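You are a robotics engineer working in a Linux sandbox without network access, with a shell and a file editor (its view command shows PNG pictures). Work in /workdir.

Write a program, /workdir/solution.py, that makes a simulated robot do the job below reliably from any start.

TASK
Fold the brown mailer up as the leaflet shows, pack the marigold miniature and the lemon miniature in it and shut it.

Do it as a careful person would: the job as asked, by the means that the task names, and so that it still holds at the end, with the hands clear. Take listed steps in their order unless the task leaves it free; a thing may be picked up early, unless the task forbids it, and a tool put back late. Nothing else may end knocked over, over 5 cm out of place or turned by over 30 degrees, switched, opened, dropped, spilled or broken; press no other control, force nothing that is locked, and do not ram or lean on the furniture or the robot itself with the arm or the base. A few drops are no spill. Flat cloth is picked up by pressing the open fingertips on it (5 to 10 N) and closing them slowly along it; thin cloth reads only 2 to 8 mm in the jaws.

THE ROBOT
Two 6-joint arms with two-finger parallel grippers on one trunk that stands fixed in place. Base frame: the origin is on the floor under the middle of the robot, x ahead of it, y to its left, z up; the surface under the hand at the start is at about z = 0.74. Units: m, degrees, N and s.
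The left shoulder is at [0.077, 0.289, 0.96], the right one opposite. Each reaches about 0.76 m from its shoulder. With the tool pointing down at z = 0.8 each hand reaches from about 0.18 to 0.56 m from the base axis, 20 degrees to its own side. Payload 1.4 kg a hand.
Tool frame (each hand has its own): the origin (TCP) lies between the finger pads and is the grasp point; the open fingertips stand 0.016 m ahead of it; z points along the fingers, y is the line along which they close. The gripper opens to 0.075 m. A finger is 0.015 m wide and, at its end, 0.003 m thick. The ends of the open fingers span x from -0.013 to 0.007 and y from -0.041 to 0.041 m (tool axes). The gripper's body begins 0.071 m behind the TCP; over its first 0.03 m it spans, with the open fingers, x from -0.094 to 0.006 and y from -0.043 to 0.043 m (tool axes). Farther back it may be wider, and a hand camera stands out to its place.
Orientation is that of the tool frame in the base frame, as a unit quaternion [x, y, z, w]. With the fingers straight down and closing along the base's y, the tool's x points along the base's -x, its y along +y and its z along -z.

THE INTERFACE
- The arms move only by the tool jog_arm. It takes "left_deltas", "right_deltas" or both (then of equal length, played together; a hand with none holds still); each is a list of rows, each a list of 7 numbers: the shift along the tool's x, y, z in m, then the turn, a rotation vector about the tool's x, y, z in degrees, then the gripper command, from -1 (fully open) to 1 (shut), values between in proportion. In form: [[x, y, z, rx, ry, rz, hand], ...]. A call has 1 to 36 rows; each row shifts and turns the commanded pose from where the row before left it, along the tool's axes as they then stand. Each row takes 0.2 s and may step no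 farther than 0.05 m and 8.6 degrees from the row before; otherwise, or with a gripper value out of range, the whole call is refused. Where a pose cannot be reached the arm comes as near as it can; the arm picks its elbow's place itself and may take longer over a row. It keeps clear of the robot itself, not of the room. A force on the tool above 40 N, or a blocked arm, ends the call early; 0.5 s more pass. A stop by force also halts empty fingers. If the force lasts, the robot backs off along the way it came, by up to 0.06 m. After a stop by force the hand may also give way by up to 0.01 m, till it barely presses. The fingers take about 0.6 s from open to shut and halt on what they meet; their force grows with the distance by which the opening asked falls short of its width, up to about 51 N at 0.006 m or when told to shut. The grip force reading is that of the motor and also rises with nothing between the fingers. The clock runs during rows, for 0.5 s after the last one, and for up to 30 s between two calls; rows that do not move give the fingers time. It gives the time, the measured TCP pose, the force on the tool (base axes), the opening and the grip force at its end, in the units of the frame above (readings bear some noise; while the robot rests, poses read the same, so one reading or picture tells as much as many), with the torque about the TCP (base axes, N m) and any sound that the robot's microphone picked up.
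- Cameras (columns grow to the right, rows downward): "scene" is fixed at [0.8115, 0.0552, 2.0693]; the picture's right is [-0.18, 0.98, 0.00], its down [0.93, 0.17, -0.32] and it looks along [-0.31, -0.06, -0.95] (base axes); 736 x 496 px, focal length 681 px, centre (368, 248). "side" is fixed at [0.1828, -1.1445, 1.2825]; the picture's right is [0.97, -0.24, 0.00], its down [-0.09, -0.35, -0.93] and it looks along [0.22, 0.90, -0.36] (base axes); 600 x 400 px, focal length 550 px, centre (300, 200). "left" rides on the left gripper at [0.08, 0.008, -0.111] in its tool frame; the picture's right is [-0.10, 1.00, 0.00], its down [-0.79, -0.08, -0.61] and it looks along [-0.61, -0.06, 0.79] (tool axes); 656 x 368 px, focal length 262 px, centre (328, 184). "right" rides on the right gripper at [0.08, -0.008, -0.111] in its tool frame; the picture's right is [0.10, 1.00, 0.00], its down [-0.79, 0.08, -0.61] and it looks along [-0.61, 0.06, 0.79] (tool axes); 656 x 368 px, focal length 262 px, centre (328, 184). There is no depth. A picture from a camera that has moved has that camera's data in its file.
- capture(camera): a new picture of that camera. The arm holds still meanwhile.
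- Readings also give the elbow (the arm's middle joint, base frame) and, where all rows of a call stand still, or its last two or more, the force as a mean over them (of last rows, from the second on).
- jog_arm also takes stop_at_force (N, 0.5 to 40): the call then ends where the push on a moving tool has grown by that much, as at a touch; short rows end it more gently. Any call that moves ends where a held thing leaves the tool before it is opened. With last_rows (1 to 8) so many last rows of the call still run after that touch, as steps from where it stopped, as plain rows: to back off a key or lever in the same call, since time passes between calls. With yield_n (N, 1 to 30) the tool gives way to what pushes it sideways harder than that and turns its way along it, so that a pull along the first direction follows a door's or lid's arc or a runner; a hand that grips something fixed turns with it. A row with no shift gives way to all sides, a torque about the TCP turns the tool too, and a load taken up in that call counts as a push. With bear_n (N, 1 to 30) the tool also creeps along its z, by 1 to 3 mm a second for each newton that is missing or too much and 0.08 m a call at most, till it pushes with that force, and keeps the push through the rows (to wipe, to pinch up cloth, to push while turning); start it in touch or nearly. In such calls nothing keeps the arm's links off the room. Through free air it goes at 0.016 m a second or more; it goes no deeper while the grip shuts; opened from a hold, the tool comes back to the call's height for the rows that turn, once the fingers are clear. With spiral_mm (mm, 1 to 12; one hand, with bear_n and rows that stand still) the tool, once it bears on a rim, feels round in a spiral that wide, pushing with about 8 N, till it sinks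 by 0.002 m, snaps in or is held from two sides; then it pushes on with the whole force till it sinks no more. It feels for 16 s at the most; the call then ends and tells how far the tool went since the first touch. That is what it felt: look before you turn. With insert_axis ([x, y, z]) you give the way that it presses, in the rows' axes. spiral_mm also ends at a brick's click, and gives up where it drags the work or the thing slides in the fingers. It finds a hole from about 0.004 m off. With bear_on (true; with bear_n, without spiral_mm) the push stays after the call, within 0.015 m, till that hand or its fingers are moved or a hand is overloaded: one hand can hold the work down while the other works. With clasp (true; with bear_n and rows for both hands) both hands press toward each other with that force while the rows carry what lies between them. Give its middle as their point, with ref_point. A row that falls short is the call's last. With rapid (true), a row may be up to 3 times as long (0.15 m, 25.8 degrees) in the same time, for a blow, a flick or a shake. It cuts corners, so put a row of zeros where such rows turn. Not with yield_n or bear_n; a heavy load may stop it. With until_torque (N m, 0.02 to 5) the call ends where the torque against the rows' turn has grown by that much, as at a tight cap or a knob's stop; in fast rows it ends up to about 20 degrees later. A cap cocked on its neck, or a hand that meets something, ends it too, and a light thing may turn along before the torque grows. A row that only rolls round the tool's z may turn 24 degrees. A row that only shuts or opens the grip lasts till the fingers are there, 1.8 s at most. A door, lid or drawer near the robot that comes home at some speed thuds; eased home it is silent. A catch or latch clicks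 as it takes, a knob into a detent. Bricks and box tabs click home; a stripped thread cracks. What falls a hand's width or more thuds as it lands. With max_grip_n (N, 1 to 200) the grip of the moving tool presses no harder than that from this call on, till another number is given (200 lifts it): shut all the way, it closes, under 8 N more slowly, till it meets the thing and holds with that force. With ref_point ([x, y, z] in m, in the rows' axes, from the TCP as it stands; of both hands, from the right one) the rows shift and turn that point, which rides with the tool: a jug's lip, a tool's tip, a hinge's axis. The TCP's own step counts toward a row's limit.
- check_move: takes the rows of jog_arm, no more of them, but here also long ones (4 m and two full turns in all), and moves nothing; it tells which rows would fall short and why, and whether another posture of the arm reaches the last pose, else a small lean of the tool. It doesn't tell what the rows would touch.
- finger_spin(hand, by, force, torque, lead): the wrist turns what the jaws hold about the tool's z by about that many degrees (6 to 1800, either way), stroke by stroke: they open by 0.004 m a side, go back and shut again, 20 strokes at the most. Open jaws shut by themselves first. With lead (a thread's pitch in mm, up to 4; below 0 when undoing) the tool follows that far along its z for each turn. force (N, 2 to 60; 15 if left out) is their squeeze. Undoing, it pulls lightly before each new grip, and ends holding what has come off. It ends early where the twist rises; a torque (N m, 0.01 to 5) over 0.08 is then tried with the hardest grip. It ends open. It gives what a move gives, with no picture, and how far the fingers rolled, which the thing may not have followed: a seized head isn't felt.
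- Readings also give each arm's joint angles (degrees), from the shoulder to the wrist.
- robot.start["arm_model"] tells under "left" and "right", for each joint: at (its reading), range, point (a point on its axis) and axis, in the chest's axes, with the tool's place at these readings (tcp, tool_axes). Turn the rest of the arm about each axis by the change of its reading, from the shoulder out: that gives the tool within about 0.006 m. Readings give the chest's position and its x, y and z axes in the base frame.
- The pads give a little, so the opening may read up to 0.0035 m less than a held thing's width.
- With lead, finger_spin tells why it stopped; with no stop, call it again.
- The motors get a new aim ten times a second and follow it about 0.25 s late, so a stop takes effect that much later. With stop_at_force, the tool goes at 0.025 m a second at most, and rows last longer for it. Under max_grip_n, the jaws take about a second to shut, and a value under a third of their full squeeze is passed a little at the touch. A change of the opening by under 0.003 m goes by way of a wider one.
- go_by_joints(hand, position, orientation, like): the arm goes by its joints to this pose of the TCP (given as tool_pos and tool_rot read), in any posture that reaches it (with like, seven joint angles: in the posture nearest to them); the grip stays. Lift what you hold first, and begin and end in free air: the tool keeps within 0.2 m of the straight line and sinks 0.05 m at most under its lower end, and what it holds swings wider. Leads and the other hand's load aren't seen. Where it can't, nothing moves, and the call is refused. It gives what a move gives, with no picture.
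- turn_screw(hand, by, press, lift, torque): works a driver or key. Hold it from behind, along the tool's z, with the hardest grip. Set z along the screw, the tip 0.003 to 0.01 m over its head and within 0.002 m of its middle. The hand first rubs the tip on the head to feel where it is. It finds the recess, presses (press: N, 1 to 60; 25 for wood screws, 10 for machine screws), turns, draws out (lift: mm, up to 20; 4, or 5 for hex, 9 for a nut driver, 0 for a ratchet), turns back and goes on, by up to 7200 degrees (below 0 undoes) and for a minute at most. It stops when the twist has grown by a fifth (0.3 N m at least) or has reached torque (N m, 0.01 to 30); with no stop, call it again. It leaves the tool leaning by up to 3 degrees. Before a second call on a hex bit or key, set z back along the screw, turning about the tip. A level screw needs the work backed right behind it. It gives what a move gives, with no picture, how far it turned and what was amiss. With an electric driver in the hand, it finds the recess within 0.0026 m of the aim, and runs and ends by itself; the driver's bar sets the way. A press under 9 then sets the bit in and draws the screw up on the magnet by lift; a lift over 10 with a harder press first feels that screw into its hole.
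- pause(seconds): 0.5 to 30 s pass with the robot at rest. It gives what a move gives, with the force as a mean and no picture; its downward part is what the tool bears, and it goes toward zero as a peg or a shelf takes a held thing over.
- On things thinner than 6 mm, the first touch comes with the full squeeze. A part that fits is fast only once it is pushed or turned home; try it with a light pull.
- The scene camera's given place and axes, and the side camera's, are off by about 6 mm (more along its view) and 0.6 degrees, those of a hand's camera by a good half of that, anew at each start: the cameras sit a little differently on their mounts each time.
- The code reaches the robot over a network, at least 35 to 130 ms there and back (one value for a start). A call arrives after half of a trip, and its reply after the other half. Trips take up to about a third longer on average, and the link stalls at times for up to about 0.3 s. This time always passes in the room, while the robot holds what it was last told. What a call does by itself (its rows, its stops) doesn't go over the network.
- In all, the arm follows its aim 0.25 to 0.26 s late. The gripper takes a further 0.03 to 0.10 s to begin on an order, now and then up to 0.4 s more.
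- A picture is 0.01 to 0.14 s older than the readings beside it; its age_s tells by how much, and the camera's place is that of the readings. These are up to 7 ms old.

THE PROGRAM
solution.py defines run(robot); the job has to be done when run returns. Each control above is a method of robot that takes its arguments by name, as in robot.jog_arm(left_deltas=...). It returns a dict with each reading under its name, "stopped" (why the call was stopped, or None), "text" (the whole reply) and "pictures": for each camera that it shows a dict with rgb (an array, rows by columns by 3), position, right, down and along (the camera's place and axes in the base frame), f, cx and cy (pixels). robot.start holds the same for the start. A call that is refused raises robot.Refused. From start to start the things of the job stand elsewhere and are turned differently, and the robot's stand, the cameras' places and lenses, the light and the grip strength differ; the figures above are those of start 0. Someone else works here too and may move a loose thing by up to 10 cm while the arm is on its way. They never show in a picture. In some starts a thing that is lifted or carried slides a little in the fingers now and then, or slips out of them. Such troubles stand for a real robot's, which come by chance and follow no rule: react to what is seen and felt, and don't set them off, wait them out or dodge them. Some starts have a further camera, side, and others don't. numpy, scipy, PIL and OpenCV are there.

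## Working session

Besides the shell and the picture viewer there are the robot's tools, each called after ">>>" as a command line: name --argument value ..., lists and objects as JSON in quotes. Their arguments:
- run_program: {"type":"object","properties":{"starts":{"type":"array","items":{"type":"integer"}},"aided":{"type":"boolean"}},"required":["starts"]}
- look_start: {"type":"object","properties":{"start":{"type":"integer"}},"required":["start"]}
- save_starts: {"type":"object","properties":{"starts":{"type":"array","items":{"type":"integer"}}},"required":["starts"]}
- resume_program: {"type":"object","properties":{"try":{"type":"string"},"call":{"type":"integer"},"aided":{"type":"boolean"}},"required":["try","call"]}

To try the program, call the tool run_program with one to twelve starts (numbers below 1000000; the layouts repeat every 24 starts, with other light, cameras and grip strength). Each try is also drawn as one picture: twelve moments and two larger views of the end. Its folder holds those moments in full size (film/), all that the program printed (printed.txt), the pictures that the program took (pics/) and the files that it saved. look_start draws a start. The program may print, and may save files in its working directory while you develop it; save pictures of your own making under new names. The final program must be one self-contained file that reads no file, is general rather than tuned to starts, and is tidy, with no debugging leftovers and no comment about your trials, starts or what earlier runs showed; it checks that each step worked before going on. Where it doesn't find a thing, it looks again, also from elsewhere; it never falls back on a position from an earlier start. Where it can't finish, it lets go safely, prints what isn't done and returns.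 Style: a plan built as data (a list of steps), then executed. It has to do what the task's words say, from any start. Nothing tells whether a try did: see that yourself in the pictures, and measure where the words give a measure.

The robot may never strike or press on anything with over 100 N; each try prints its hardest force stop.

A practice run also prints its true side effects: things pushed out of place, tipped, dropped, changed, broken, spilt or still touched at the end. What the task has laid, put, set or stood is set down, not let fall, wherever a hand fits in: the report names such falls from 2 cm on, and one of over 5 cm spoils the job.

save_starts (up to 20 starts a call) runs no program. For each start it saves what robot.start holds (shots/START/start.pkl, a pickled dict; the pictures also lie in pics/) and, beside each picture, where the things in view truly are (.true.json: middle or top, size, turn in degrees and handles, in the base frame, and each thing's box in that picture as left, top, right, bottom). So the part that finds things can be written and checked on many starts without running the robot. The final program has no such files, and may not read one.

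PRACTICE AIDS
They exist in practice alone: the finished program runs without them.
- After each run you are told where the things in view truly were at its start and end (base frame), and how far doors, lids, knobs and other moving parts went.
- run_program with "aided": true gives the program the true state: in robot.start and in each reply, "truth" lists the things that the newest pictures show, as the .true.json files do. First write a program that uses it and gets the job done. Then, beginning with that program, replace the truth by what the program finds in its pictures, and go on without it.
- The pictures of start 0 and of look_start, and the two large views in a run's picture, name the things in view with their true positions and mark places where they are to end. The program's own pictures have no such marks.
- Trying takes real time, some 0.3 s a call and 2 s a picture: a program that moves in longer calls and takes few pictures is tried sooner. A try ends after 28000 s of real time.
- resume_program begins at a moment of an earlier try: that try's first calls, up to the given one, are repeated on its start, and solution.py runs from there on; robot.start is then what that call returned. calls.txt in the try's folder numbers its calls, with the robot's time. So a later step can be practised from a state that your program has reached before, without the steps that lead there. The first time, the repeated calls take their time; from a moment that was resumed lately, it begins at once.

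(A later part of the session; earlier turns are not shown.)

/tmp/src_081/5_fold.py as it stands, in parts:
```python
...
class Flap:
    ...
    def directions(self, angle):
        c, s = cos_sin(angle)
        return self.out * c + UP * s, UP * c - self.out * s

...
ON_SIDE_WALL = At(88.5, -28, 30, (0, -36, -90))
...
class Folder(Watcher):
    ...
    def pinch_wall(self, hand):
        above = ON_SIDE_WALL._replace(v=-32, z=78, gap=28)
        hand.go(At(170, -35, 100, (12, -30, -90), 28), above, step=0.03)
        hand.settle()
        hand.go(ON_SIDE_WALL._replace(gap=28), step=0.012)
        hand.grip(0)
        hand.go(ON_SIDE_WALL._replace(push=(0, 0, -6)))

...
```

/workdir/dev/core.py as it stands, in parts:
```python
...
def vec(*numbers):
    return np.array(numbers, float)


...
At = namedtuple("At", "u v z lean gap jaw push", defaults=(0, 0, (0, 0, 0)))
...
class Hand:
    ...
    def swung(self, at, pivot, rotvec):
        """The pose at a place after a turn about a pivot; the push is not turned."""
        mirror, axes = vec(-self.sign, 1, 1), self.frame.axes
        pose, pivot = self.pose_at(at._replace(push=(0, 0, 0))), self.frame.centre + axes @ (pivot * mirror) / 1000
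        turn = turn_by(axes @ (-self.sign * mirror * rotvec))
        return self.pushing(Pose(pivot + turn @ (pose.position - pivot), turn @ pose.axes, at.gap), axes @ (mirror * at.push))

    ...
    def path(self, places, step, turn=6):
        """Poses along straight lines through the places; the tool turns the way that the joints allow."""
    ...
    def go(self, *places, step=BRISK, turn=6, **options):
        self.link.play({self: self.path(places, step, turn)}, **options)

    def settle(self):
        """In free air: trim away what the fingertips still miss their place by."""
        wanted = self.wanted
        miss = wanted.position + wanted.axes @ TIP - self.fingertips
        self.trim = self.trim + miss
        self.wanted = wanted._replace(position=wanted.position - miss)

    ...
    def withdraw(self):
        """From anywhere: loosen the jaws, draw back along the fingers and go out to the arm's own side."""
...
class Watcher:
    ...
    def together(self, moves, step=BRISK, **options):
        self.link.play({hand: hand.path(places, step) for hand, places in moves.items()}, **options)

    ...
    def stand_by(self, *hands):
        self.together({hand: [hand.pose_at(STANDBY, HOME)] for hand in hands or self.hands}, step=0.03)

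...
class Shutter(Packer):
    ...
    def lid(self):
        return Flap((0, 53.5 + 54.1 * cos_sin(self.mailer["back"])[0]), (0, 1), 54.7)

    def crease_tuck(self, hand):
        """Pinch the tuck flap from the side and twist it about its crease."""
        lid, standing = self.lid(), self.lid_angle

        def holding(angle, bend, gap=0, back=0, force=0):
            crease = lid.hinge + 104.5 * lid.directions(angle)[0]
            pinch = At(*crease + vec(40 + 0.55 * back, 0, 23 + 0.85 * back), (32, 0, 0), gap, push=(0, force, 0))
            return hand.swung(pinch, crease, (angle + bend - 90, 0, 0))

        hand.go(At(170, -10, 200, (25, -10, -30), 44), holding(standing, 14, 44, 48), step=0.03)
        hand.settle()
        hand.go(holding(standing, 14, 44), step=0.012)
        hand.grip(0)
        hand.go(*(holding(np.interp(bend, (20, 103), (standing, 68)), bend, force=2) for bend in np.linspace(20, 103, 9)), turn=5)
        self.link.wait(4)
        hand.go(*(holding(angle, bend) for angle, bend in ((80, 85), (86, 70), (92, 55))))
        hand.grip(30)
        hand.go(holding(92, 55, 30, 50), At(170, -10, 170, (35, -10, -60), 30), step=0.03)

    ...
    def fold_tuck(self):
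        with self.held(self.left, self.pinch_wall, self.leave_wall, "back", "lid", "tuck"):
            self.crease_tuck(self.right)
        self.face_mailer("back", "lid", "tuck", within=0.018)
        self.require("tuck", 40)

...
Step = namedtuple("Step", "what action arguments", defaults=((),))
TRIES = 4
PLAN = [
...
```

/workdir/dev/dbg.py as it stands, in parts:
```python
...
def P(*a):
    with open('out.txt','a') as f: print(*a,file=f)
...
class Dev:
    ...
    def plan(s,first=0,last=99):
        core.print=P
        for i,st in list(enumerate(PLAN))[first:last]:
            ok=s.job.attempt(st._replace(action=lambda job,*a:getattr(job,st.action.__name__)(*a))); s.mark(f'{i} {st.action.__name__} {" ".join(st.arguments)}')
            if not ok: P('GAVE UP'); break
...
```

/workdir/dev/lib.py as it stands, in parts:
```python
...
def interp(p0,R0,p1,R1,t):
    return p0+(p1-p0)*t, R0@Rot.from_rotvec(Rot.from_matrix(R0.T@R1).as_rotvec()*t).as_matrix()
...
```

View /workdir/v/a.jpg

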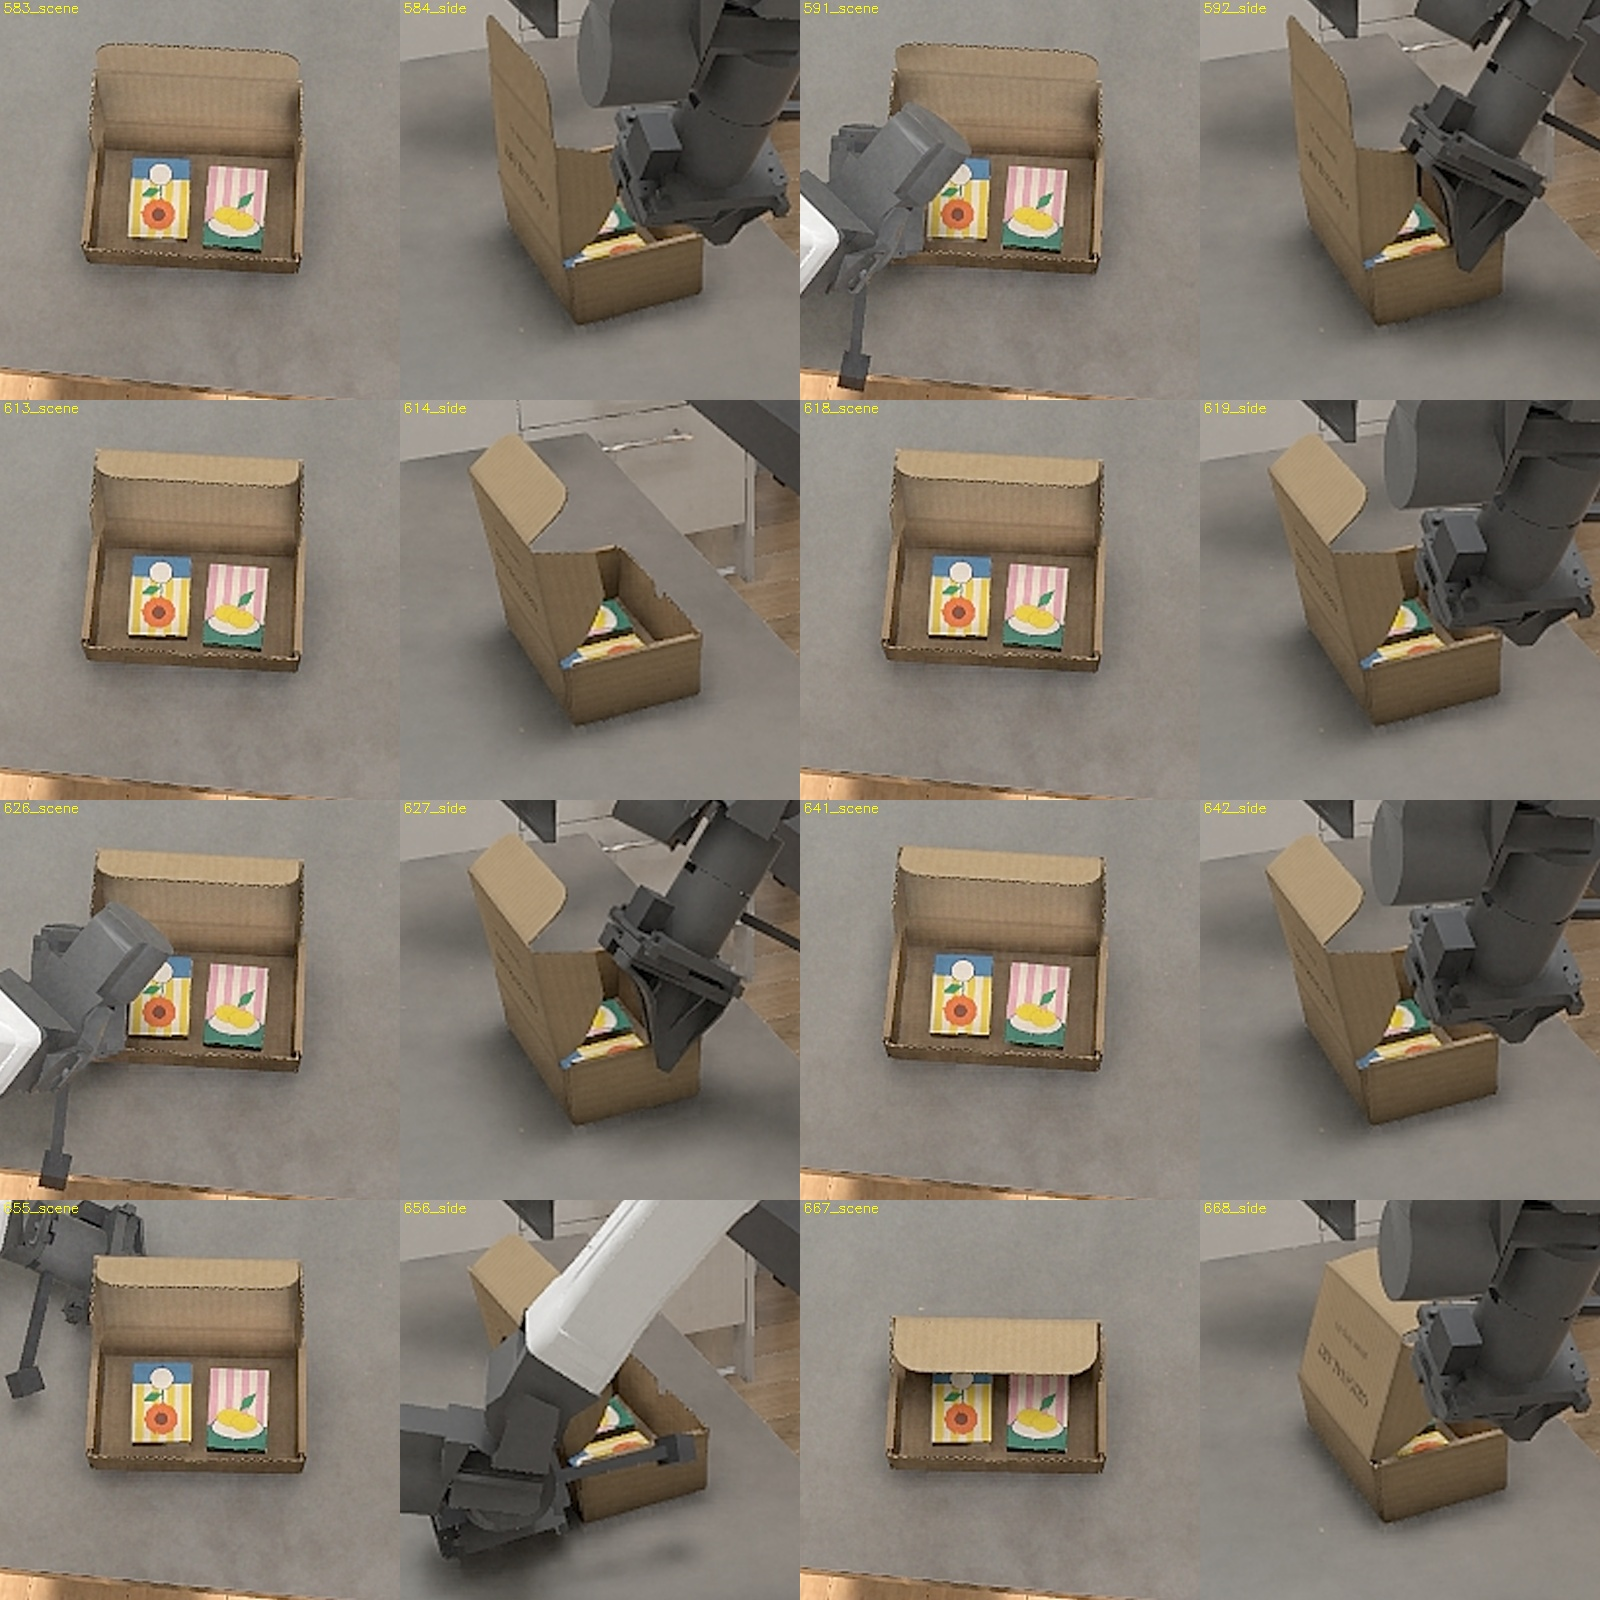

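```bash
cd /workdir; grep -n "def lift_edge" -A26 src/5_fold.py; cat > solution.py <<'E'
import sys; sys.path.insert(0,'/workdir/dev')
from dbg import *
@guard
def run(robot):
    d=Dev(robot,truth=False); d.plan(0,1); j=d.job; h=j.right; first=1
    for dx,yaw,u,lean in ((0.004,-90,54,38),(-0.018,-83,54,38),(-0.018,-97,54,38),(0.004,-90,54,32)):
        j.mailer.update(x=0.415+dx,y=0,yaw=yaw,back=84,lid=0,lying=0); lid=j.lid()
        def holding(angle, bend, gap=0, back=0, force=0):
            crease = lid.hinge + 104.5 * lid.directions(angle)[0]
            pinch = At(*crease + vec(u + 0.55 * back, 0, 23 + 0.85 * back), (lean, 0, 0), gap, push=(0, force, 0))
            return h.swung(pinch, crease, (angle + bend - 90, 0, 0))
        try:
            P('==',dx,yaw,u,lean)
            if first: j.stand_by(); j.pinch_wall(j.left); h.go(At(170, -10, 200, (25, -10, -30), 0), holding(84, 14), step=0.03); h.settle(); first=0
            else: j.together({j.left:[ON_SIDE_WALL._replace(push=(0, 0, -6))],h:[holding(84,14)]})
            h.go(*(holding(np.interp(bend, (20, 103), (84, 68)), bend, force=2) for bend in np.linspace(20, 103, 9)), turn=5)
            P('== back'); h.go(*(holding(*r) for r in ((80, 85), (86, 70), (92, 55)))); h.go(holding(92,55,30,50))
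        except Trouble as t: P('== TROUBLE',t); h.withdraw()
E
python off/crop.py 081_start138 scene,side 678 745 170 4
```

```text
93:    def lift_edge(self, hand, flap, radius, heading, rows):
94-        """Press the flat of the finger on a flat flap's edge and raise the flap by friction. The rows give
95-        the flap's angle, the finger's lean over it and the force."""
96-        def lean(tilt):
97-            return (*-tilt * flap.out[:2], heading)
98-
99-        edge = flap.hinge + (radius + 2) * flap.out
100-        hand.go(At(*edge + 14 * flap.out + 30 * UP, lean(10)), step=0.03)
101-        edge[2] = hand.feel(*(edge + 14 * flap.out)[:2], lean(10)) - 0.6
102-        hand.go(At(*edge + 2 * flap.out, lean(10)), flap.on_edge(0, radius, edge, lean(10), 10), step=CREEP)
103-        hand.go(*(flap.on_edge(0, radius, edge, lean(10), force) for force in (2, rows[0][2])), step=CREEP)
104-        miss = (hand.tip - edge) @ flap.out + 2
105-        if abs(miss) > 8:
106-            raise Trouble("the finger did not meet the flap's edge")
107-        edge += min(miss, 0) * flap.out
108-        hand.go(*(flap.on_edge(angle, radius, edge, lean(tilt), force) for angle, tilt, force in rows), step=0.006)
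109-        self.link.wait(3)
110-        hand.go(flap.on_edge(rows[-1][0] - 6, radius, edge, lean(0), 1), At(*edge + 14 * flap.out + 85 * UP, lean(-8)),
111-                At(*edge + 30 * flap.out + 55 * UP, lean(-22)), step=0.012)
112-
113-    def lift_base(self, hand):
114-        """Raise the base by the front wall's edge, so that a finger fits under it."""
115-        self.lift_edge(hand, Flap((22, 53.5), (0, -1)), 160.2, 180,
116-                       ((1, 10, 7), (2, 10, 7), (3.5, 10, 7), (6, 10, 7), (15, 10, 7), (27, 6, 7), (46, 0, 5.5)))
117-
118-    def crease_back(self, hand, holder):
119-        """Fold the base over onto the lid, far enough for the crease to stay square."""
```

>>> run_program --starts '[139]' --aided true

```text
start 139: the program ran to its end; ended at 129 s after 65 calls; force stops 0; side effects: none; picture: runs/084_start139/film.png
truly, at the start (base frame, m): brown mailer middle [0.451, 0.051, 0.741], turned -64.0 degrees; marigold miniature middle [0.521, 0.352, 0.748], turned -50.0 degrees; brown mailer inside top [0.454, 0.053, 0.742], turned -64.0 degrees; lemon miniature middle [0.446, -0.192, 0.748], turned 53.0 degrees; brown mailer front wall middle [0.379, 0.016, 0.741], turned to 0.0 degrees (shut 90.0, open 0.0); brown mailer right front ear middle [0.429, -0.084, 0.741], turned to -0.0 degrees (shut 90.0, open 0.0); brown mailer left front ear middle [0.331, 0.117, 0.741], turned to -0.0 degrees (shut 90.0, open 0.0); brown mailer right outer wall middle [0.502, -0.055, 0.741], turned to -0.0 degrees (shut 90.0, open 0.0); brown mailer left outer wall middle [0.399, 0.157, 0.741], turned to -0.0 degrees (shut 90.0, open 0.0); brown mailer right wall top middle [0.515, -0.082, 0.741], turned to 0.0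 degrees (shut 90.0, open 0.0); brown mailer left wall top middle [0.386, 0.183, 0.741], turned to 0.0 degrees (shut 90.0, open 0.0); brown mailer right inner wall middle [0.528, -0.108, 0.741], turned to 0.0 degrees (shut 90.0, open 0.0); brown mailer left inner wall middle [0.374, 0.209, 0.741], turned to 0.0 degrees (shut 90.0, open 0.0); brown mailer back wall middle [0.523, 0.086, 0.741], turned to -0.0 degrees (shut 90.0, open 0.0); brown mailer right back ear middle [0.571, -0.015, 0.741], turned to 0.0 degrees (shut 90.0, open 0.0); brown mailer left back ear middle [0.473, 0.186, 0.741], turned to 0.0 degrees (shut 90.0, open 0.0)
truly, at the end (base frame, m): brown mailer middle [0.451, 0.051, 0.741], turned -64.0 degrees; marigold miniature middle [0.521, 0.352, 0.748], turned -50.0 degrees; brown mailer inside top [0.454, 0.053, 0.742], turned -64.0 degrees; lemon miniature middle [0.446, -0.192, 0.748], turned 53.0 degrees; brown mailer left front ear middle [0.331, 0.117, 0.741], turned to -0.0 degrees (shut 90.0, open 0.0); brown mailer left outer wall middle [0.399, 0.157, 0.741], turned to -0.0 degrees (shut 90.0, open 0.0); brown mailer front wall middle [0.379, 0.016, 0.741], turned to 0.0 degrees (shut 90.0, open 0.0); brown mailer left wall top middle [0.386, 0.183, 0.741], turned to 0.0 degrees (shut 90.0, open 0.0); brown mailer left inner wall middle [0.374, 0.209, 0.741], turned to 0.0 degrees (shut 90.0, open 0.0); brown mailer left back ear middle [0.473, 0.186, 0.741], turned to 0.0 degrees (shut 90.0, open 0.0); brown mailer back wall middle [0.523, 0.086, 0.741], turned to -0.0 degrees (shut 90.0, open 0.0); brown mailer right front ear middle [0.429, -0.084, 0.741], turned to -0.0 degrees (shut 90.0, open 0.0); brown mailer right outer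 wall middle [0.502, -0.055, 0.741], turned to -0.0 degrees (shut 90.0, open 0.0); brown mailer left lid wing middle [0.551, 0.214, 0.741], turned to 0.0 degrees (shut 90.0, open 0.0); brown mailer lid middle [0.595, 0.121, 0.741], turned to -0.0 degrees (shut 90.0, open 0.0); brown mailer right back ear middle [0.571, -0.015, 0.741], turned to 0.0 degrees (shut 90.0, open 0.0)
truly, parts that move: brown mailer front wall turns from 90 (shut) to 0 (open) degrees: 0 at the start, 0 to 0 on the way, 0 at the end; brown mailer right front ear turns from 90 (shut) to 0 (open) degrees: -0 at the start, -0 to -0 on the way, -0 at the end; brown mailer left front ear turns from 90 (shut) to 0 (open) degrees: -0 at the start, -0 to -0 on the way, -0 at the end; brown mailer right outer wall turns from 90 (shut) to 0 (open) degrees: -0 at the start, -0 to -0 on the way, -0 at the end; brown mailer left outer wall turns from 90 (shut) to 0 (open) degrees: -0 at the start, -0 to -0 on the way, -0 at the end; brown mailer right wall top turns from 90 (shut) to 0 (open) degrees: 0 at the start, 0 to 0 on the way, 0 at the end; brown mailer left wall top turns from 90 (shut) to 0 (open) degrees: 0 at the start, 0 to 0 on the way, 0 at the end; brown mailer right inner wall turns from 90 (shut) to 0 (open) degrees: 0 at the start, 0 to 0 on the way, 0 at the end
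```

```bash
cd /workdir; for s in 139; do echo "--- $s"; sed -n '/gauge/,$p' runs/084_start$s/out.txt | cut -c1-300 | grep -E "==|TROUBLE|STOP|CRASH|>>|right \[|Error" ; done
```

```text
--- 139
 right [0.1 0.  0.  0.6 0.2 1.6] [ 4.3  0.9 -2. ] [-0.3  0.5 -1.8] [0.2 0.1 0. ]
== [44] 0 calibrate_all  (0.448 0.052 -64)  m(-237 198 8 y14 t0) l(218 -109 8 y117 t0) real 100s
== 0.004 -90 54 38
== back
== -0.018 -83 54 38
== back
== -0.018 -97 54 38
== back
== 0.004 -90 54 32
== back
```

View /workdir/v/a.jpg

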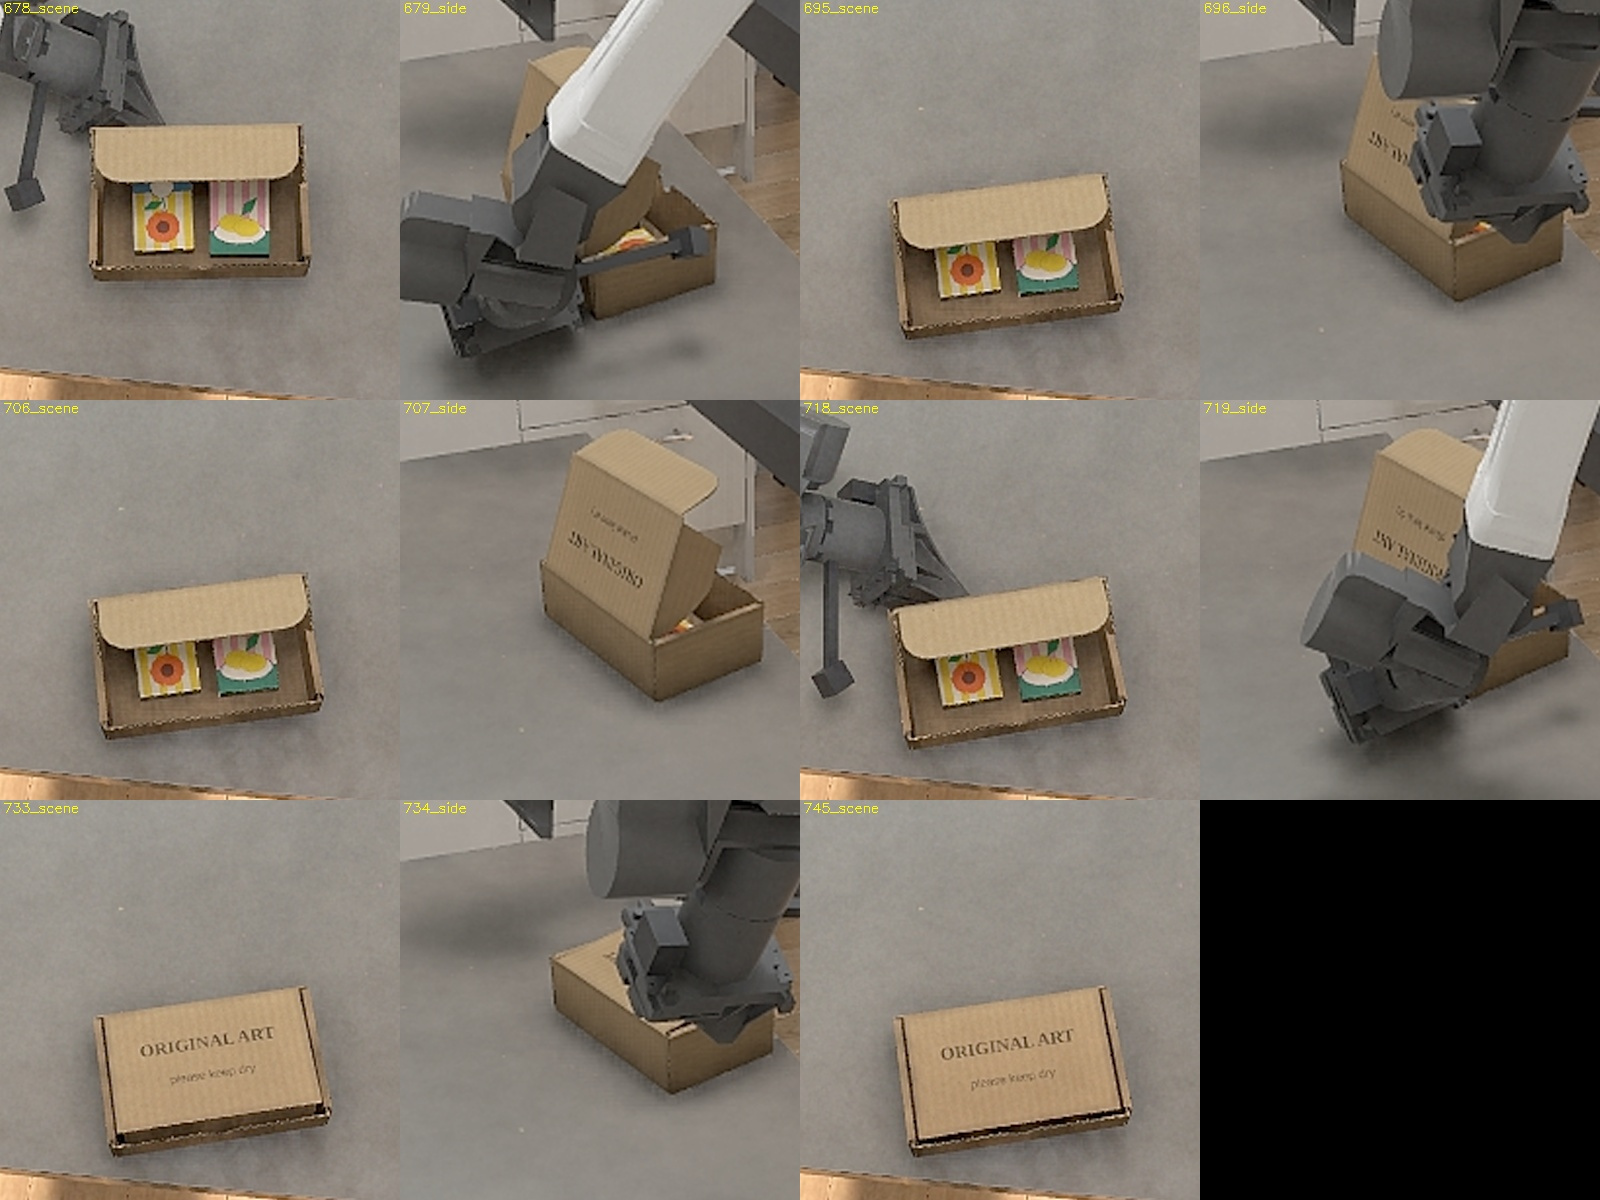

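```bash
cd /workdir; python - <<'E'
def edit(p,pairs):
    s=open(p).read()
    for a,b in pairs:
        assert s.count(a)==1,a
        s=s.replace(a,b)
    open(p,'w').write(s)
edit('src/7_lid.py',[('vec(40 + 0.55 * back, 0, 23 + 0.85 * back), (32, 0, 0)','vec(54 + 0.57 * back, 0, 23 + 0.82 * back), (35, 0, 0)'),
('"""Pinch the tuck flap from the side and twist it about its crease."""','"""Pinch the tuck flap near its end, clear of the other arm, and twist it about its crease."""'),
('''            self.crease_tuck(self.right)
''','''            if self.mailer["tuck"] < 40:
                self.crease_tuck(self.right)
''')])
edit('src/8_job.py',[('TRIES = 4','TRIES = 5')])
E
python build.py; cp dev/core.py solution.py; cp solution.py /tmp/solution_085.py; rm -rf /tmp/src_085; cp -r src /tmp/src_085; python -c "import solution; print(len(solution.PLAN))"; diff /tmp/solution_081.py solution.py; timeout 100 python off/reach.py 0.415 "(14,7)" 6 | grep -E "crease_tuck"
```

```text
17
1557c1557
<         """Pinch the tuck flap from the side and twist it about its crease."""
---
>         """Pinch the tuck flap near its end, clear of the other arm, and twist it about its crease."""
1562c1562
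<             pinch = At(*crease + vec(40 + 0.55 * back, 0, 23 + 0.85 * back), (32, 0, 0), gap, push=(0, force, 0))
---
>             pinch = At(*crease + vec(54 + 0.57 * back, 0, 23 + 0.82 * back), (35, 0, 0), gap, push=(0, force, 0))
1671c1671,1672
<             self.crease_tuck(self.right)
---
>             if self.mailer["tuck"] < 40:
>                 self.crease_tuck(self.right)
1733c1734
< TRIES = 4
---
> TRIES = 5
joint crease_tuck:1569        -2.3 q4=-90 row18/18 right cal4 (-14, 0, 0)
joint crease_tuck:1571         4.2 q4=-84 row1/6 right cal4 (-14, 0, 0)
```

>>> run_program --starts '[145,148,150,151,152,155,158,161,162,163,165,166]'

```text
start 145: the program ran to its end; ended at 1024 s after 615 calls; force stops 0; side effects: none; picture: runs/085_start145/film.png
truly, at the start (base frame, m): brown mailer middle [0.503, -0.051, 0.741], turned -53.0 degrees; marigold miniature middle [0.434, 0.288, 0.748], turned 136.0 degrees; brown mailer inside top [0.506, -0.049, 0.742], turned -53.0 degrees; lemon miniature middle [0.513, -0.344, 0.748], turned -2.0 degrees; brown mailer left inner wall middle [0.398, 0.09, 0.741], turned to 0.0 degrees (shut 90.0, open 0.0); brown mailer left wall top middle [0.415, 0.067, 0.741], turned to 0.0 degrees (shut 90.0, open 0.0); brown mailer left front ear middle [0.373, -0.009, 0.741], turned to -0.0 degrees (shut 90.0, open 0.0); brown mailer left outer wall middle [0.433, 0.044, 0.741], turned to -0.0 degrees (shut 90.0, open 0.0); brown mailer left back ear middle [0.5, 0.086, 0.741], turned to 0.0 degrees (shut 90.0, open 0.0); brown mailer front wall middle [0.439, -0.099, 0.741], turned to 0.0 degrees (shut 90.0, open 0.0); brown mailer left lid wing middle [0.571, 0.128, 0.741], turned to 0.0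 degrees (shut 90.0, open 0.0); brown mailer back wall middle [0.568, -0.003, 0.741], turned to -0.0 degrees (shut 90.0, open 0.0); brown mailer lid middle [0.631, 0.045, 0.741], turned to -0.0 degrees (shut 90.0, open 0.0); brown mailer right front ear middle [0.507, -0.188, 0.741], turned to -0.0 degrees (shut 90.0, open 0.0); brown mailer right outer wall middle [0.574, -0.146, 0.741], turned to -0.0 degrees (shut 90.0, open 0.0); brown mailer tuck flap middle [0.692, 0.09, 0.741], turned to -0.0 degrees (shut 90.0, open 0.0)
truly, at the end (base frame, m): brown mailer left wall top middle [0.405, 0.103, 0.795], turned to 87.7 degrees (shut 90.0, open 0.0); brown mailer right wall top middle [0.415, -0.074, 0.795], turned to 88.1 degrees (shut 90.0, open 0.0); brown mailer right front ear middle [0.382, -0.075, 0.768], turned to 89.4 degrees (shut 90.0, open 0.0); brown mailer left front ear middle [0.372, 0.102, 0.768], turned to 89.4 degrees (shut 90.0, open 0.0); brown mailer left outer wall middle [0.404, 0.106, 0.768], turned to 89.5 degrees (shut 90.0, open 0.0); brown mailer right outer wall middle [0.415, -0.076, 0.768], turned to 89.4 degrees (shut 90.0, open 0.0); brown mailer left inner wall middle [0.405, 0.101, 0.769], turned to 92.3 degrees (shut 90.0, open 0.0); brown mailer left lid wing middle [0.411, 0.098, 0.773], turned to 88.1 degrees (shut 90.0, open 0.0); brown mailer right inner wall middle [0.414, -0.071, 0.769], turned to 91.1 degrees (shut 90.0, open 0.0); brown mailer right lid wing middle [0.42, -0.068, 0.773], turned to 88.9 degrees (shut 90.0, open 0.0); brown mailer front wall middle [0.354, 0.012, 0.768], turned to 85.2 degrees (shut 90.0, open 0.0)
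truly, parts that move: brown mailer left inner wall turns from 90 (shut) to 0 (open) degrees: 0 at the start, -0.2 to 99.5 on the way, 92.3 at the end; brown mailer left wall top turns from 90 (shut) to 0 (open) degrees: 0 at the start, -0.8 to 100 on the way, 87.7 at the end; brown mailer left front ear turns from 90 (shut) to 0 (open) degrees: -0 at the start, -16.9 to 146.8 on the way, 89.4 at the end; brown mailer left outer wall turns from 90 (shut) to 0 (open) degrees: -0 at the start, -0.2 to 90.5 on the way, 89.5 at the end; brown mailer left back ear turns from 90 (shut) to 0 (open) degrees: 0 at the start, -11.5 to 153.5 on the way, 89.4 at the end; brown mailer front wall turns from 90 (shut) to 0 (open) degrees: 0 at the start, -0.1 to 148.6 on the way, 85.2 at the end; brown mailer left lid wing turns from 90 (shut) to 0 (open) degrees: 0 at the start, -0.1 to 169.8 on the way, 88.1 at the end; brown mailer back wall turns from 90 (shut) to 0 (open) degrees: -0 at the start, -0.1 to 143.4 on the way, 84 at the end

start 148: the program ran to its end; ended at 972 s after 588 calls; force stops 0; side effects: none; picture: runs/085_start148/film.png
truly, at the start (base frame, m): brown mailer middle [0.454, 0.009, 0.741], turned -48.0 degrees; marigold miniature middle [0.494, 0.405, 0.748], turned 73.0 degrees; brown mailer inside top [0.457, 0.012, 0.742], turned -48.0 degrees; lemon miniature middle [0.462, -0.319, 0.748], turned -31.0 degrees; brown mailer left inner wall middle [0.335, 0.139, 0.741], turned to 0.0 degrees (shut 90.0, open 0.0); brown mailer left wall top middle [0.354, 0.118, 0.741], turned to 0.0 degrees (shut 90.0, open 0.0); brown mailer left outer wall middle [0.374, 0.096, 0.741], turned to -0.0 degrees (shut 90.0, open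 0.0); brown mailer left front ear middle [0.32, 0.038, 0.741], turned to -0.0 degrees (shut 90.0, open 0.0); brown mailer front wall middle [0.394, -0.045, 0.741], turned to 0.0 degrees (shut 90.0, open 0.0); brown mailer left back ear middle [0.437, 0.145, 0.741], turned to 0.0 degrees (shut 90.0, open 0.0); brown mailer right front ear middle [0.47, -0.127, 0.741], turned to -0.0 degrees (shut 90.0, open 0.0); brown mailer left lid wing middle [0.504, 0.193, 0.741], turned to 0.0 degrees (shut 90.0, open 0.0); brown mailer back wall middle [0.513, 0.063, 0.741], turned to -0.0 degrees (shut 90.0, open 0.0); brown mailer right outer wall middle [0.533, -0.078, 0.741], turned to -0.0 degrees (shut 90.0, open 0.0); brown mailer right wall top middle [0.553, -0.1, 0.741], turned to 0.0 degrees (shut 90.0, open 0.0); brown mailer lid middle [0.572, 0.116, 0.741], turned to -0.0 degrees (shut 90.0, open 0.0)
truly, at the end (base frame, m): brown mailer left wall top middle [0.376, 0.104, 0.795], turned to 88.0 degrees (shut 90.0, open 0.0); brown mailer left outer wall middle [0.375, 0.106, 0.768], turned to 89.5 degrees (shut 90.0, open 0.0); brown mailer left inner wall middle [0.376, 0.101, 0.769], turned to 91.5 degrees (shut 90.0, open 0.0); brown mailer left lid wing middle [0.382, 0.098, 0.773], turned to 88.5 degrees (shut 90.0, open 0.0); brown mailer right wall top middle [0.388, -0.074, 0.795], turned to 87.5 degrees (shut 90.0, open 0.0); brown mailer right front ear middle [0.355, -0.076, 0.768], turned to 89.4 degrees (shut 90.0, open 0.0); brown mailer right outer wall middle [0.388, -0.076, 0.768], turned to 89.4 degrees (shut 90.0, open 0.0); brown mailer right inner wall middle [0.387, -0.071, 0.769], turned to 91.7 degrees (shut 90.0, open 0.0); brown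 mailer right lid wing middle [0.393, -0.067, 0.773], turned to 88.9 degrees (shut 90.0, open 0.0); brown mailer lid middle [0.388, 0.016, 0.793], turned to 98.3 degrees (shut 90.0, open 0.0); brown mailer front wall middle [0.326, 0.011, 0.768], turned to 84.9 degrees (shut 90.0, open 0.0); brown mailer tuck flap middle [0.333, 0.012, 0.767], turned to 80.3 degrees (shut 90.0, open 0.0)
truly, parts that move: brown mailer left inner wall turns from 90 (shut) to 0 (open) degrees: 0 at the start, 0 to 108.7 on the way, 91.5 at the end; brown mailer left wall top turns from 90 (shut) to 0 (open) degrees: 0 at the start, -0.7 to 97 on the way, 88 at the end; brown mailer left outer wall turns from 90 (shut) to 0 (open) degrees: -0 at the start, -0.3 to 90.5 on the way, 89.5 at the end; brown mailer left front ear turns from 90 (shut) to 0 (open) degrees: -0 at the start, -20.8 to 145 on the way, 89.4 at the end; brown mailer front wall turns from 90 (shut) to 0 (open) degrees: 0 at the start, -0.3 to 150 on the way, 84.9 at the end; brown mailer left back ear turns from 90 (shut) to 0 (open) degrees: 0 at the start, -3.2 to 150.7 on the way, 89.4 at the end; brown mailer right front ear turns from 90 (shut) to 0 (open) degrees: -0 at the start, -20.8 to 143.1 on the way, 89.4 at the end; brown mailer left lid wing turns from 90 (shut) to 0 (open) degrees: 0 at the start, -0.2 to 166.8 on the way, 88.5 at the end

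start 150: the program ran to its end; ended at 1047 s after 628 calls; force stops 0; side effects: none; picture: runs/085_start150/film.png
truly, at the start (base frame, m): brown mailer middle [0.421, 0.023, 0.741], turned -48.0 degrees; marigold miniature middle [0.371, 0.352, 0.748], turned 119.0 degrees; brown mailer inside top [0.424, 0.026, 0.742], turned -48.0 degrees; lemon miniature middle [0.361, -0.411, 0.748], turned -116.0 degrees; brown mailer left inner wall middle [0.304, 0.155, 0.741], turned to 0.0 degrees (shut 90.0, open 0.0); brown mailer left wall top middle [0.323, 0.133, 0.741], turned to 0.0 degrees (shut 90.0, open 0.0); brown mailer left outer wall middle [0.342, 0.111, 0.741], turned to -0.0 degrees (shut 90.0, open 0.0); brown mailer left front ear middle [0.287, 0.054, 0.741], turned to -0.0 degrees (shut 90.0, open 0.0); brown mailer left back ear middle [0.406, 0.159, 0.741], turned to 0.0 degrees (shut 90.0, open 0.0); brown mailer left lid wing middle [0.474, 0.207, 0.741], turned to 0.0 degrees (shut 90.0, open 0.0); brown mailer front wall middle [0.361, -0.03, 0.741], turned to 0.0 degrees (shut 90.0, open 0.0); brown mailer back wall middle [0.481, 0.076, 0.741], turned to -0.0 degrees (shut 90.0, open 0.0); brown mailer lid middle [0.54, 0.129, 0.741], turned to -0.0 degrees (shut 90.0, open 0.0); brown mailer right outer wall middle [0.499, -0.065, 0.741], turned to -0.0 degrees (shut 90.0, open 0.0); brown mailer right front ear middle [0.436, -0.113, 0.741], turned to -0.0 degrees (shut 90.0, open 0.0); brown mailer tuck flap middle [0.597, 0.179, 0.741], turned to -0.0 degrees (shut 90.0, open 0.0)
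truly, at the end (base frame, m): brown mailer middle [0.381, -0.003, 0.741], turned -81.0 degrees; brown mailer left wall top middle [0.367, 0.085, 0.795], turned to 89.3 degrees (shut 90.0, open 0.0); brown mailer left outer wall middle [0.367, 0.087, 0.768], turned to 89.5 degrees (shut 90.0, open 0.0); brown mailer right wall top middle [0.395, -0.091, 0.795], turned to 86.8 degrees (shut 90.0, open 0.0); brown mailer left inner wall middle [0.368, 0.082, 0.769], turned to 90.7 degrees (shut 90.0, open 0.0); brown mailer right front ear middle [0.363, -0.096, 0.768], turned to 89.4 degrees (shut 90.0, open 0.0); brown mailer left lid wing middle [0.374, 0.08, 0.773], turned to 88.1 degrees (shut 90.0, open 0.0); brown mailer left back ear middle [0.4, 0.09, 0.769], turned to 89.4 degrees (shut 90.0, open 0.0); brown mailer right outer wall middle [0.395, -0.093, 0.768], turned to 89.4 degrees (shut 90.0, open 0.0); brown mailer right inner wall middle [0.395, -0.088, 0.769], turned to 92.4 degrees (shut 90.0, open 0.0); brown mailer right lid wing middle [0.4, -0.084, 0.773], turned to 88.9 degrees (shut 90.0, open 0.0); brown mailer right back ear middle [0.428, -0.085, 0.769], turned to 89.4 degrees (shut 90.0, open 0.0); brown mailer lid middle [0.388, -0.002, 0.793], turned to 98.2 degrees (shut 90.0, open 0.0)
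truly, parts that move: brown mailer left inner wall turns from 90 (shut) to 0 (open) degrees: 0 at the start, -0.1 to 97.2 on the way, 90.7 at the end; brown mailer left wall top turns from 90 (shut) to 0 (open) degrees: 0 at the start, -0.8 to 99.5 on the way, 89.3 at the end; brown mailer left outer wall turns from 90 (shut) to 0 (open) degrees: -0 at the start, -0.7 to 90.5 on the way, 89.5 at the end; brown mailer left front ear turns from 90 (shut) to 0 (open) degrees: -0 at the start, -22 to 145.4 on the way, 89.4 at the end; brown mailer left back ear turns from 90 (shut) to 0 (open) degrees: 0 at the start, -3.4 to 148.8 on the way, 89.4 at the end; brown mailer left lid wing turns from 90 (shut) to 0 (open) degrees: 0 at the start, -0.3 to 166.4 on the way, 88.1 at the end; brown mailer front wall turns from 90 (shut) to 0 (open) degrees: 0 at the start, -0.1 to 150.5 on the way, 85.3 at the end; brown mailer back wall turns from 90 (shut) to 0 (open) degrees: -0 at the start, -0.1 to 142.7 on the way, 84.1 at the end
Trouble in trying to fold the lid forward: felt nothing under the fingers

start 151: the program ran to its end; ended at 1059 s after 634 calls; force stops 0; side effects: none; picture: runs/085_start151/film.png
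truly, at the start (base frame, m): brown mailer middle [0.395, -0.053, 0.741], turned -111.0 degrees; marigold miniature middle [0.473, 0.331, 0.748], turned -75.0 degrees; brown mailer inside top [0.398, -0.054, 0.742], turned -111.0 degrees; lemon miniature middle [0.493, -0.232, 0.75], turned 100.0 degrees; brown mailer left front ear middle [0.361, 0.08, 0.741], turned to 0.0 degrees (shut 90.0, open 0.0); brown mailer front wall middle [0.32, -0.024, 0.741], turned to 0.0 degrees (shut 90.0, open 0.0); brown mailer left outer wall middle [0.437, 0.057, 0.741], turned to 0.0 degrees (shut 90.0, open 0.0); brown mailer left wall top middle [0.448, 0.085, 0.741], turned to 0.0 degrees (shut 90.0, open 0.0); brown mailer left inner wall middle [0.458, 0.111, 0.741], turned to 0.0 degrees (shut 90.0, open 0.0); brown mailer right front ear middle [0.281, -0.129, 0.741], turned to -0.0 degrees (shut 90.0, open 0.0); brown mailer left back ear middle [0.509, 0.023, 0.741], turned to 0.0 degrees (shut 90.0, open 0.0); brown mailer back wall middle [0.47, -0.082, 0.741], turned to 0.0 degrees (shut 90.0, open 0.0); brown mailer right outer wall middle [0.352, -0.163, 0.741], turned to -0.0 degrees (shut 90.0, open 0.0); brown mailer right inner wall middle [0.331, -0.217, 0.741], turned to 0.0 degrees (shut 90.0, open 0.0); brown mailer right wall top middle [0.342, -0.19, 0.741], turned to 0.0 degrees (shut 90.0, open 0.0); brown mailer right back ear middle [0.428, -0.185, 0.741], turned to -0.0 degrees (shut 90.0, open 0.0)
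truly, at the end (base frame, m): brown mailer right wall top middle [0.419, -0.105, 0.795], turned to 86.8 degrees (shut 90.0, open 0.0); brown mailer right front ear middle [0.387, -0.108, 0.768], turned to 89.4 degrees (shut 90.0, open 0.0); brown mailer left wall top middle [0.399, 0.072, 0.795], turned to 88.3 degrees (shut 90.0, open 0.0); brown mailer right outer wall middle [0.42, -0.107, 0.768], turned to 89.4 degrees (shut 90.0, open 0.0); brown mailer right inner wall middle [0.419, -0.102, 0.769], turned to 92.5 degrees (shut 90.0, open 0.0); brown mailer right lid wing middle [0.425, -0.098, 0.773], turned to 88.9 degrees (shut 90.0, open 0.0); brown mailer left outer wall middle [0.398, 0.074, 0.768], turned to 89.5 degrees (shut 90.0, open 0.0); brown mailer left inner wall middle [0.399, 0.069, 0.769], turned to 91.7 degrees (shut 90.0, open 0.0); brown mailer left lid wing middle [0.405, 0.067, 0.773], turned to 88.1 degrees (shut 90.0, open 0.0); brown mailer front wall middle [0.354, -0.023, 0.768], turned to 85.4 degrees (shut 90.0, open 0.0); brown mailer tuck flap middle [0.361, -0.022, 0.767], turned to 80.4 degrees (shut 90.0, open 0.0); brown mailer lid middle [0.416, -0.016, 0.793], turned to 98.2 degrees (shut 90.0, open 0.0)
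truly, parts that move: brown mailer left front ear turns from 90 (shut) to 0 (open) degrees: 0 at the start, -17.5 to 147.1 on the way, 89.4 at the end; brown mailer front wall turns from 90 (shut) to 0 (open) degrees: 0 at the start, -1 to 148.8 on the way, 85.4 at the end; brown mailer left outer wall turns from 90 (shut) to 0 (open) degrees: 0 at the start, -0.8 to 90.6 on the way, 89.5 at the end; brown mailer left wall top turns from 90 (shut) to 0 (open) degrees: 0 at the start, -0.6 to 100.9 on the way, 88.3 at the end; brown mailer left inner wall turns from 90 (shut) to 0 (open) degrees: 0 at the start, 0 to 107.3 on the way, 91.7 at the end; brown mailer right front ear turns from 90 (shut) to 0 (open) degrees: -0 at the start, -17.5 to 146.1 on the way, 89.4 at the end; brown mailer left back ear turns from 90 (shut) to 0 (open) degrees: 0 at the start, -3.1 to 148.8 on the way, 89.4 at the end; brown mailer back wall turns from 90 (shut) to 0 (open) degrees: 0 at the start, -0.1 to 142.6 on the way, 84 at the end
Trouble in trying to fold the back wall: the finger did not meet the flap's edge

start 152: the program ran to its end; ended at 1050 s after 650 calls; force stops 0; side effects: none; picture: runs/085_start152/film.png
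truly, at the start (base frame, m): brown mailer middle [0.361, 0.083, 0.741], turned -81.0 degrees; marigold miniature middle [0.314, 0.395, 0.748], turned 54.0 degrees; brown mailer inside top [0.365, 0.084, 0.742], turned -81.0 degrees; lemon miniature middle [0.48, -0.251, 0.748], turned -134.0 degrees; brown mailer right front ear middle [0.302, -0.04, 0.741], turned to -0.0 degrees (shut 90.0, open 0.0); brown mailer left front ear middle [0.266, 0.181, 0.741], turned to -0.0 degrees (shut 90.0, open 0.0); brown mailer left outer wall middle [0.342, 0.2, 0.741], turned to -0.0 degrees (shut 90.0, open 0.0); brown mailer left wall top middle [0.338, 0.228, 0.741], turned to 0.0 degrees (shut 90.0, open 0.0); brown mailer right wall top middle [0.385, -0.062, 0.741], turned to 0.0 degrees (shut 90.0, open 0.0); brown mailer front wall middle [0.282, 0.07, 0.741], turned to 0.0 degrees (shut 90.0, open 0.0); brown mailer right outer wall middle [0.38, -0.033, 0.741], turned to -0.0 degrees (shut 90.0, open 0.0); brown mailer right inner wall middle [0.39, -0.091, 0.741], turned to 0.0 degrees (shut 90.0, open 0.0); brown mailer left inner wall middle [0.333, 0.257, 0.741], turned to 0.0 degrees (shut 90.0, open 0.0); brown mailer left back ear middle [0.421, 0.206, 0.741], turned to 0.0 degrees (shut 90.0, open 0.0); brown mailer back wall middle [0.441, 0.096, 0.741], turned to -0.0 degrees (shut 90.0, open 0.0); brown mailer right back ear middle [0.457, -0.014, 0.741], turned to 0.0 degrees (shut 90.0, open 0.0)
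truly, at the end (base frame, m): brown mailer middle [0.397, 0.003, 0.741], turned -87.0 degrees; brown mailer left wall top middle [0.393, 0.092, 0.795], turned to 86.5 degrees (shut 90.0, open 0.0); brown mailer right wall top middle [0.401, -0.085, 0.795], turned to 87.6 degrees (shut 90.0, open 0.0); brown mailer left front ear middle [0.36, 0.09, 0.768], turned to 89.4 degrees (shut 90.0, open 0.0); brown mailer right front ear middle [0.368, -0.087, 0.768], turned to 89.4 degrees (shut 90.0, open 0.0); brown mailer left outer wall middle [0.392, 0.094, 0.768], turned to 89.5 degrees (shut 90.0, open 0.0); brown mailer left inner wall middle [0.393, 0.089, 0.769], turned to 93.5 degrees (shut 90.0, open 0.0); brown mailer right outer wall middle [0.401, -0.088, 0.768], turned to 89.4 degrees (shut 90.0, open 0.0); brown mailer left lid wing middle [0.399, 0.087, 0.773], turned to 88.1 degrees (shut 90.0, open 0.0); brown mailer right inner wall middle [0.401, -0.083, 0.769], turned to 91.6 degrees (shut 90.0, open 0.0); brown mailer right lid wing middle [0.406, -0.079, 0.773], turned to 89.0 degrees (shut 90.0, open 0.0)
truly, parts that move: brown mailer right front ear turns from 90 (shut) to 0 (open) degrees: -0 at the start, -12 to 146.2 on the way, 89.4 at the end; brown mailer left front ear turns from 90 (shut) to 0 (open) degrees: -0 at the start, -12 to 146.8 on the way, 89.4 at the end; brown mailer left outer wall turns from 90 (shut) to 0 (open) degrees: -0 at the start, -0.7 to 90.5 on the way, 89.5 at the end; brown mailer left wall top turns from 90 (shut) to 0 (open) degrees: 0 at the start, -0.8 to 97.9 on the way, 86.5 at the end; brown mailer right wall top turns from 90 (shut) to 0 (open) degrees: 0 at the start, 0 to 96.5 on the way, 87.6 at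 the end; brown mailer front wall turns from 90 (shut) to 0 (open) degrees: 0 at the start, -0.9 to 146.8 on the way, 85 at the end; brown mailer right outer wall turns from 90 (shut) to 0 (open) degrees: -0 at the start, -0.8 to 90.6 on the way, 89.4 at the end; brown mailer right inner wall turns from 90 (shut) to 0 (open) degrees: 0 at the start, 0 to 107.9 on the way, 91.6 at the end

start 155: the program ran to its end; ended at 1076 s after 632 calls; force stops 0; side effects: none; picture: runs/085_start155/film.png
truly, at the start (base frame, m): brown mailer middle [0.461, 0.082, 0.741], turned -88.0 degrees; marigold miniature middle [0.535, 0.353, 0.748], turned -55.0 degrees; brown mailer inside top [0.465, 0.082, 0.742], turned -88.0 degrees; lemon miniature middle [0.469, -0.236, 0.748], turned 50.0 degrees; brown mailer left inner wall middle [0.455, 0.258, 0.741], turned to 0.0 degrees (shut 90.0, open 0.0); brown mailer left wall top middle [0.456, 0.229, 0.741], turned to 0.0 degrees (shut 90.0, open 0.0); brown mailer left front ear middle [0.378, 0.191, 0.741], turned to -0.0 degrees (shut 90.0, open 0.0)
truly, at the end (base frame, m): brown mailer left wall top middle [0.391, 0.088, 0.795], turned to 87.5 degrees (shut 90.0, open 0.0); brown mailer right wall top middle [0.409, -0.088, 0.795], turned to 88.1 degrees (shut 90.0, open 0.0); brown mailer right front ear middle [0.378, -0.091, 0.768], turned to 89.4 degrees (shut 90.0, open 0.0); brown mailer left outer wall middle [0.39, 0.091, 0.768], turned to 89.5 degrees (shut 90.0, open 0.0); brown mailer right outer wall middle [0.41, -0.09, 0.768], turned to 89.4 degrees (shut 90.0, open 0.0); brown mailer left inner wall middle [0.391, 0.086, 0.769], turned to 92.4 degrees (shut 90.0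, open 0.0); brown mailer left lid wing middle [0.397, 0.083, 0.773], turned to 88.1 degrees (shut 90.0, open 0.0); brown mailer right inner wall middle [0.409, -0.085, 0.769], turned to 91.2 degrees (shut 90.0, open 0.0); brown mailer right lid wing middle [0.415, -0.082, 0.773], turned to 88.9 degrees (shut 90.0, open 0.0); brown mailer right back ear middle [0.442, -0.085, 0.769], turned to 89.4 degrees (shut 90.0, open 0.0); brown mailer front wall middle [0.345, -0.006, 0.768], turned to 86.0 degrees (shut 90.0, open 0.0); brown mailer tuck flap middle [0.352, -0.005, 0.767], turned to 80.4 degrees (shut 90.0, open 0.0)
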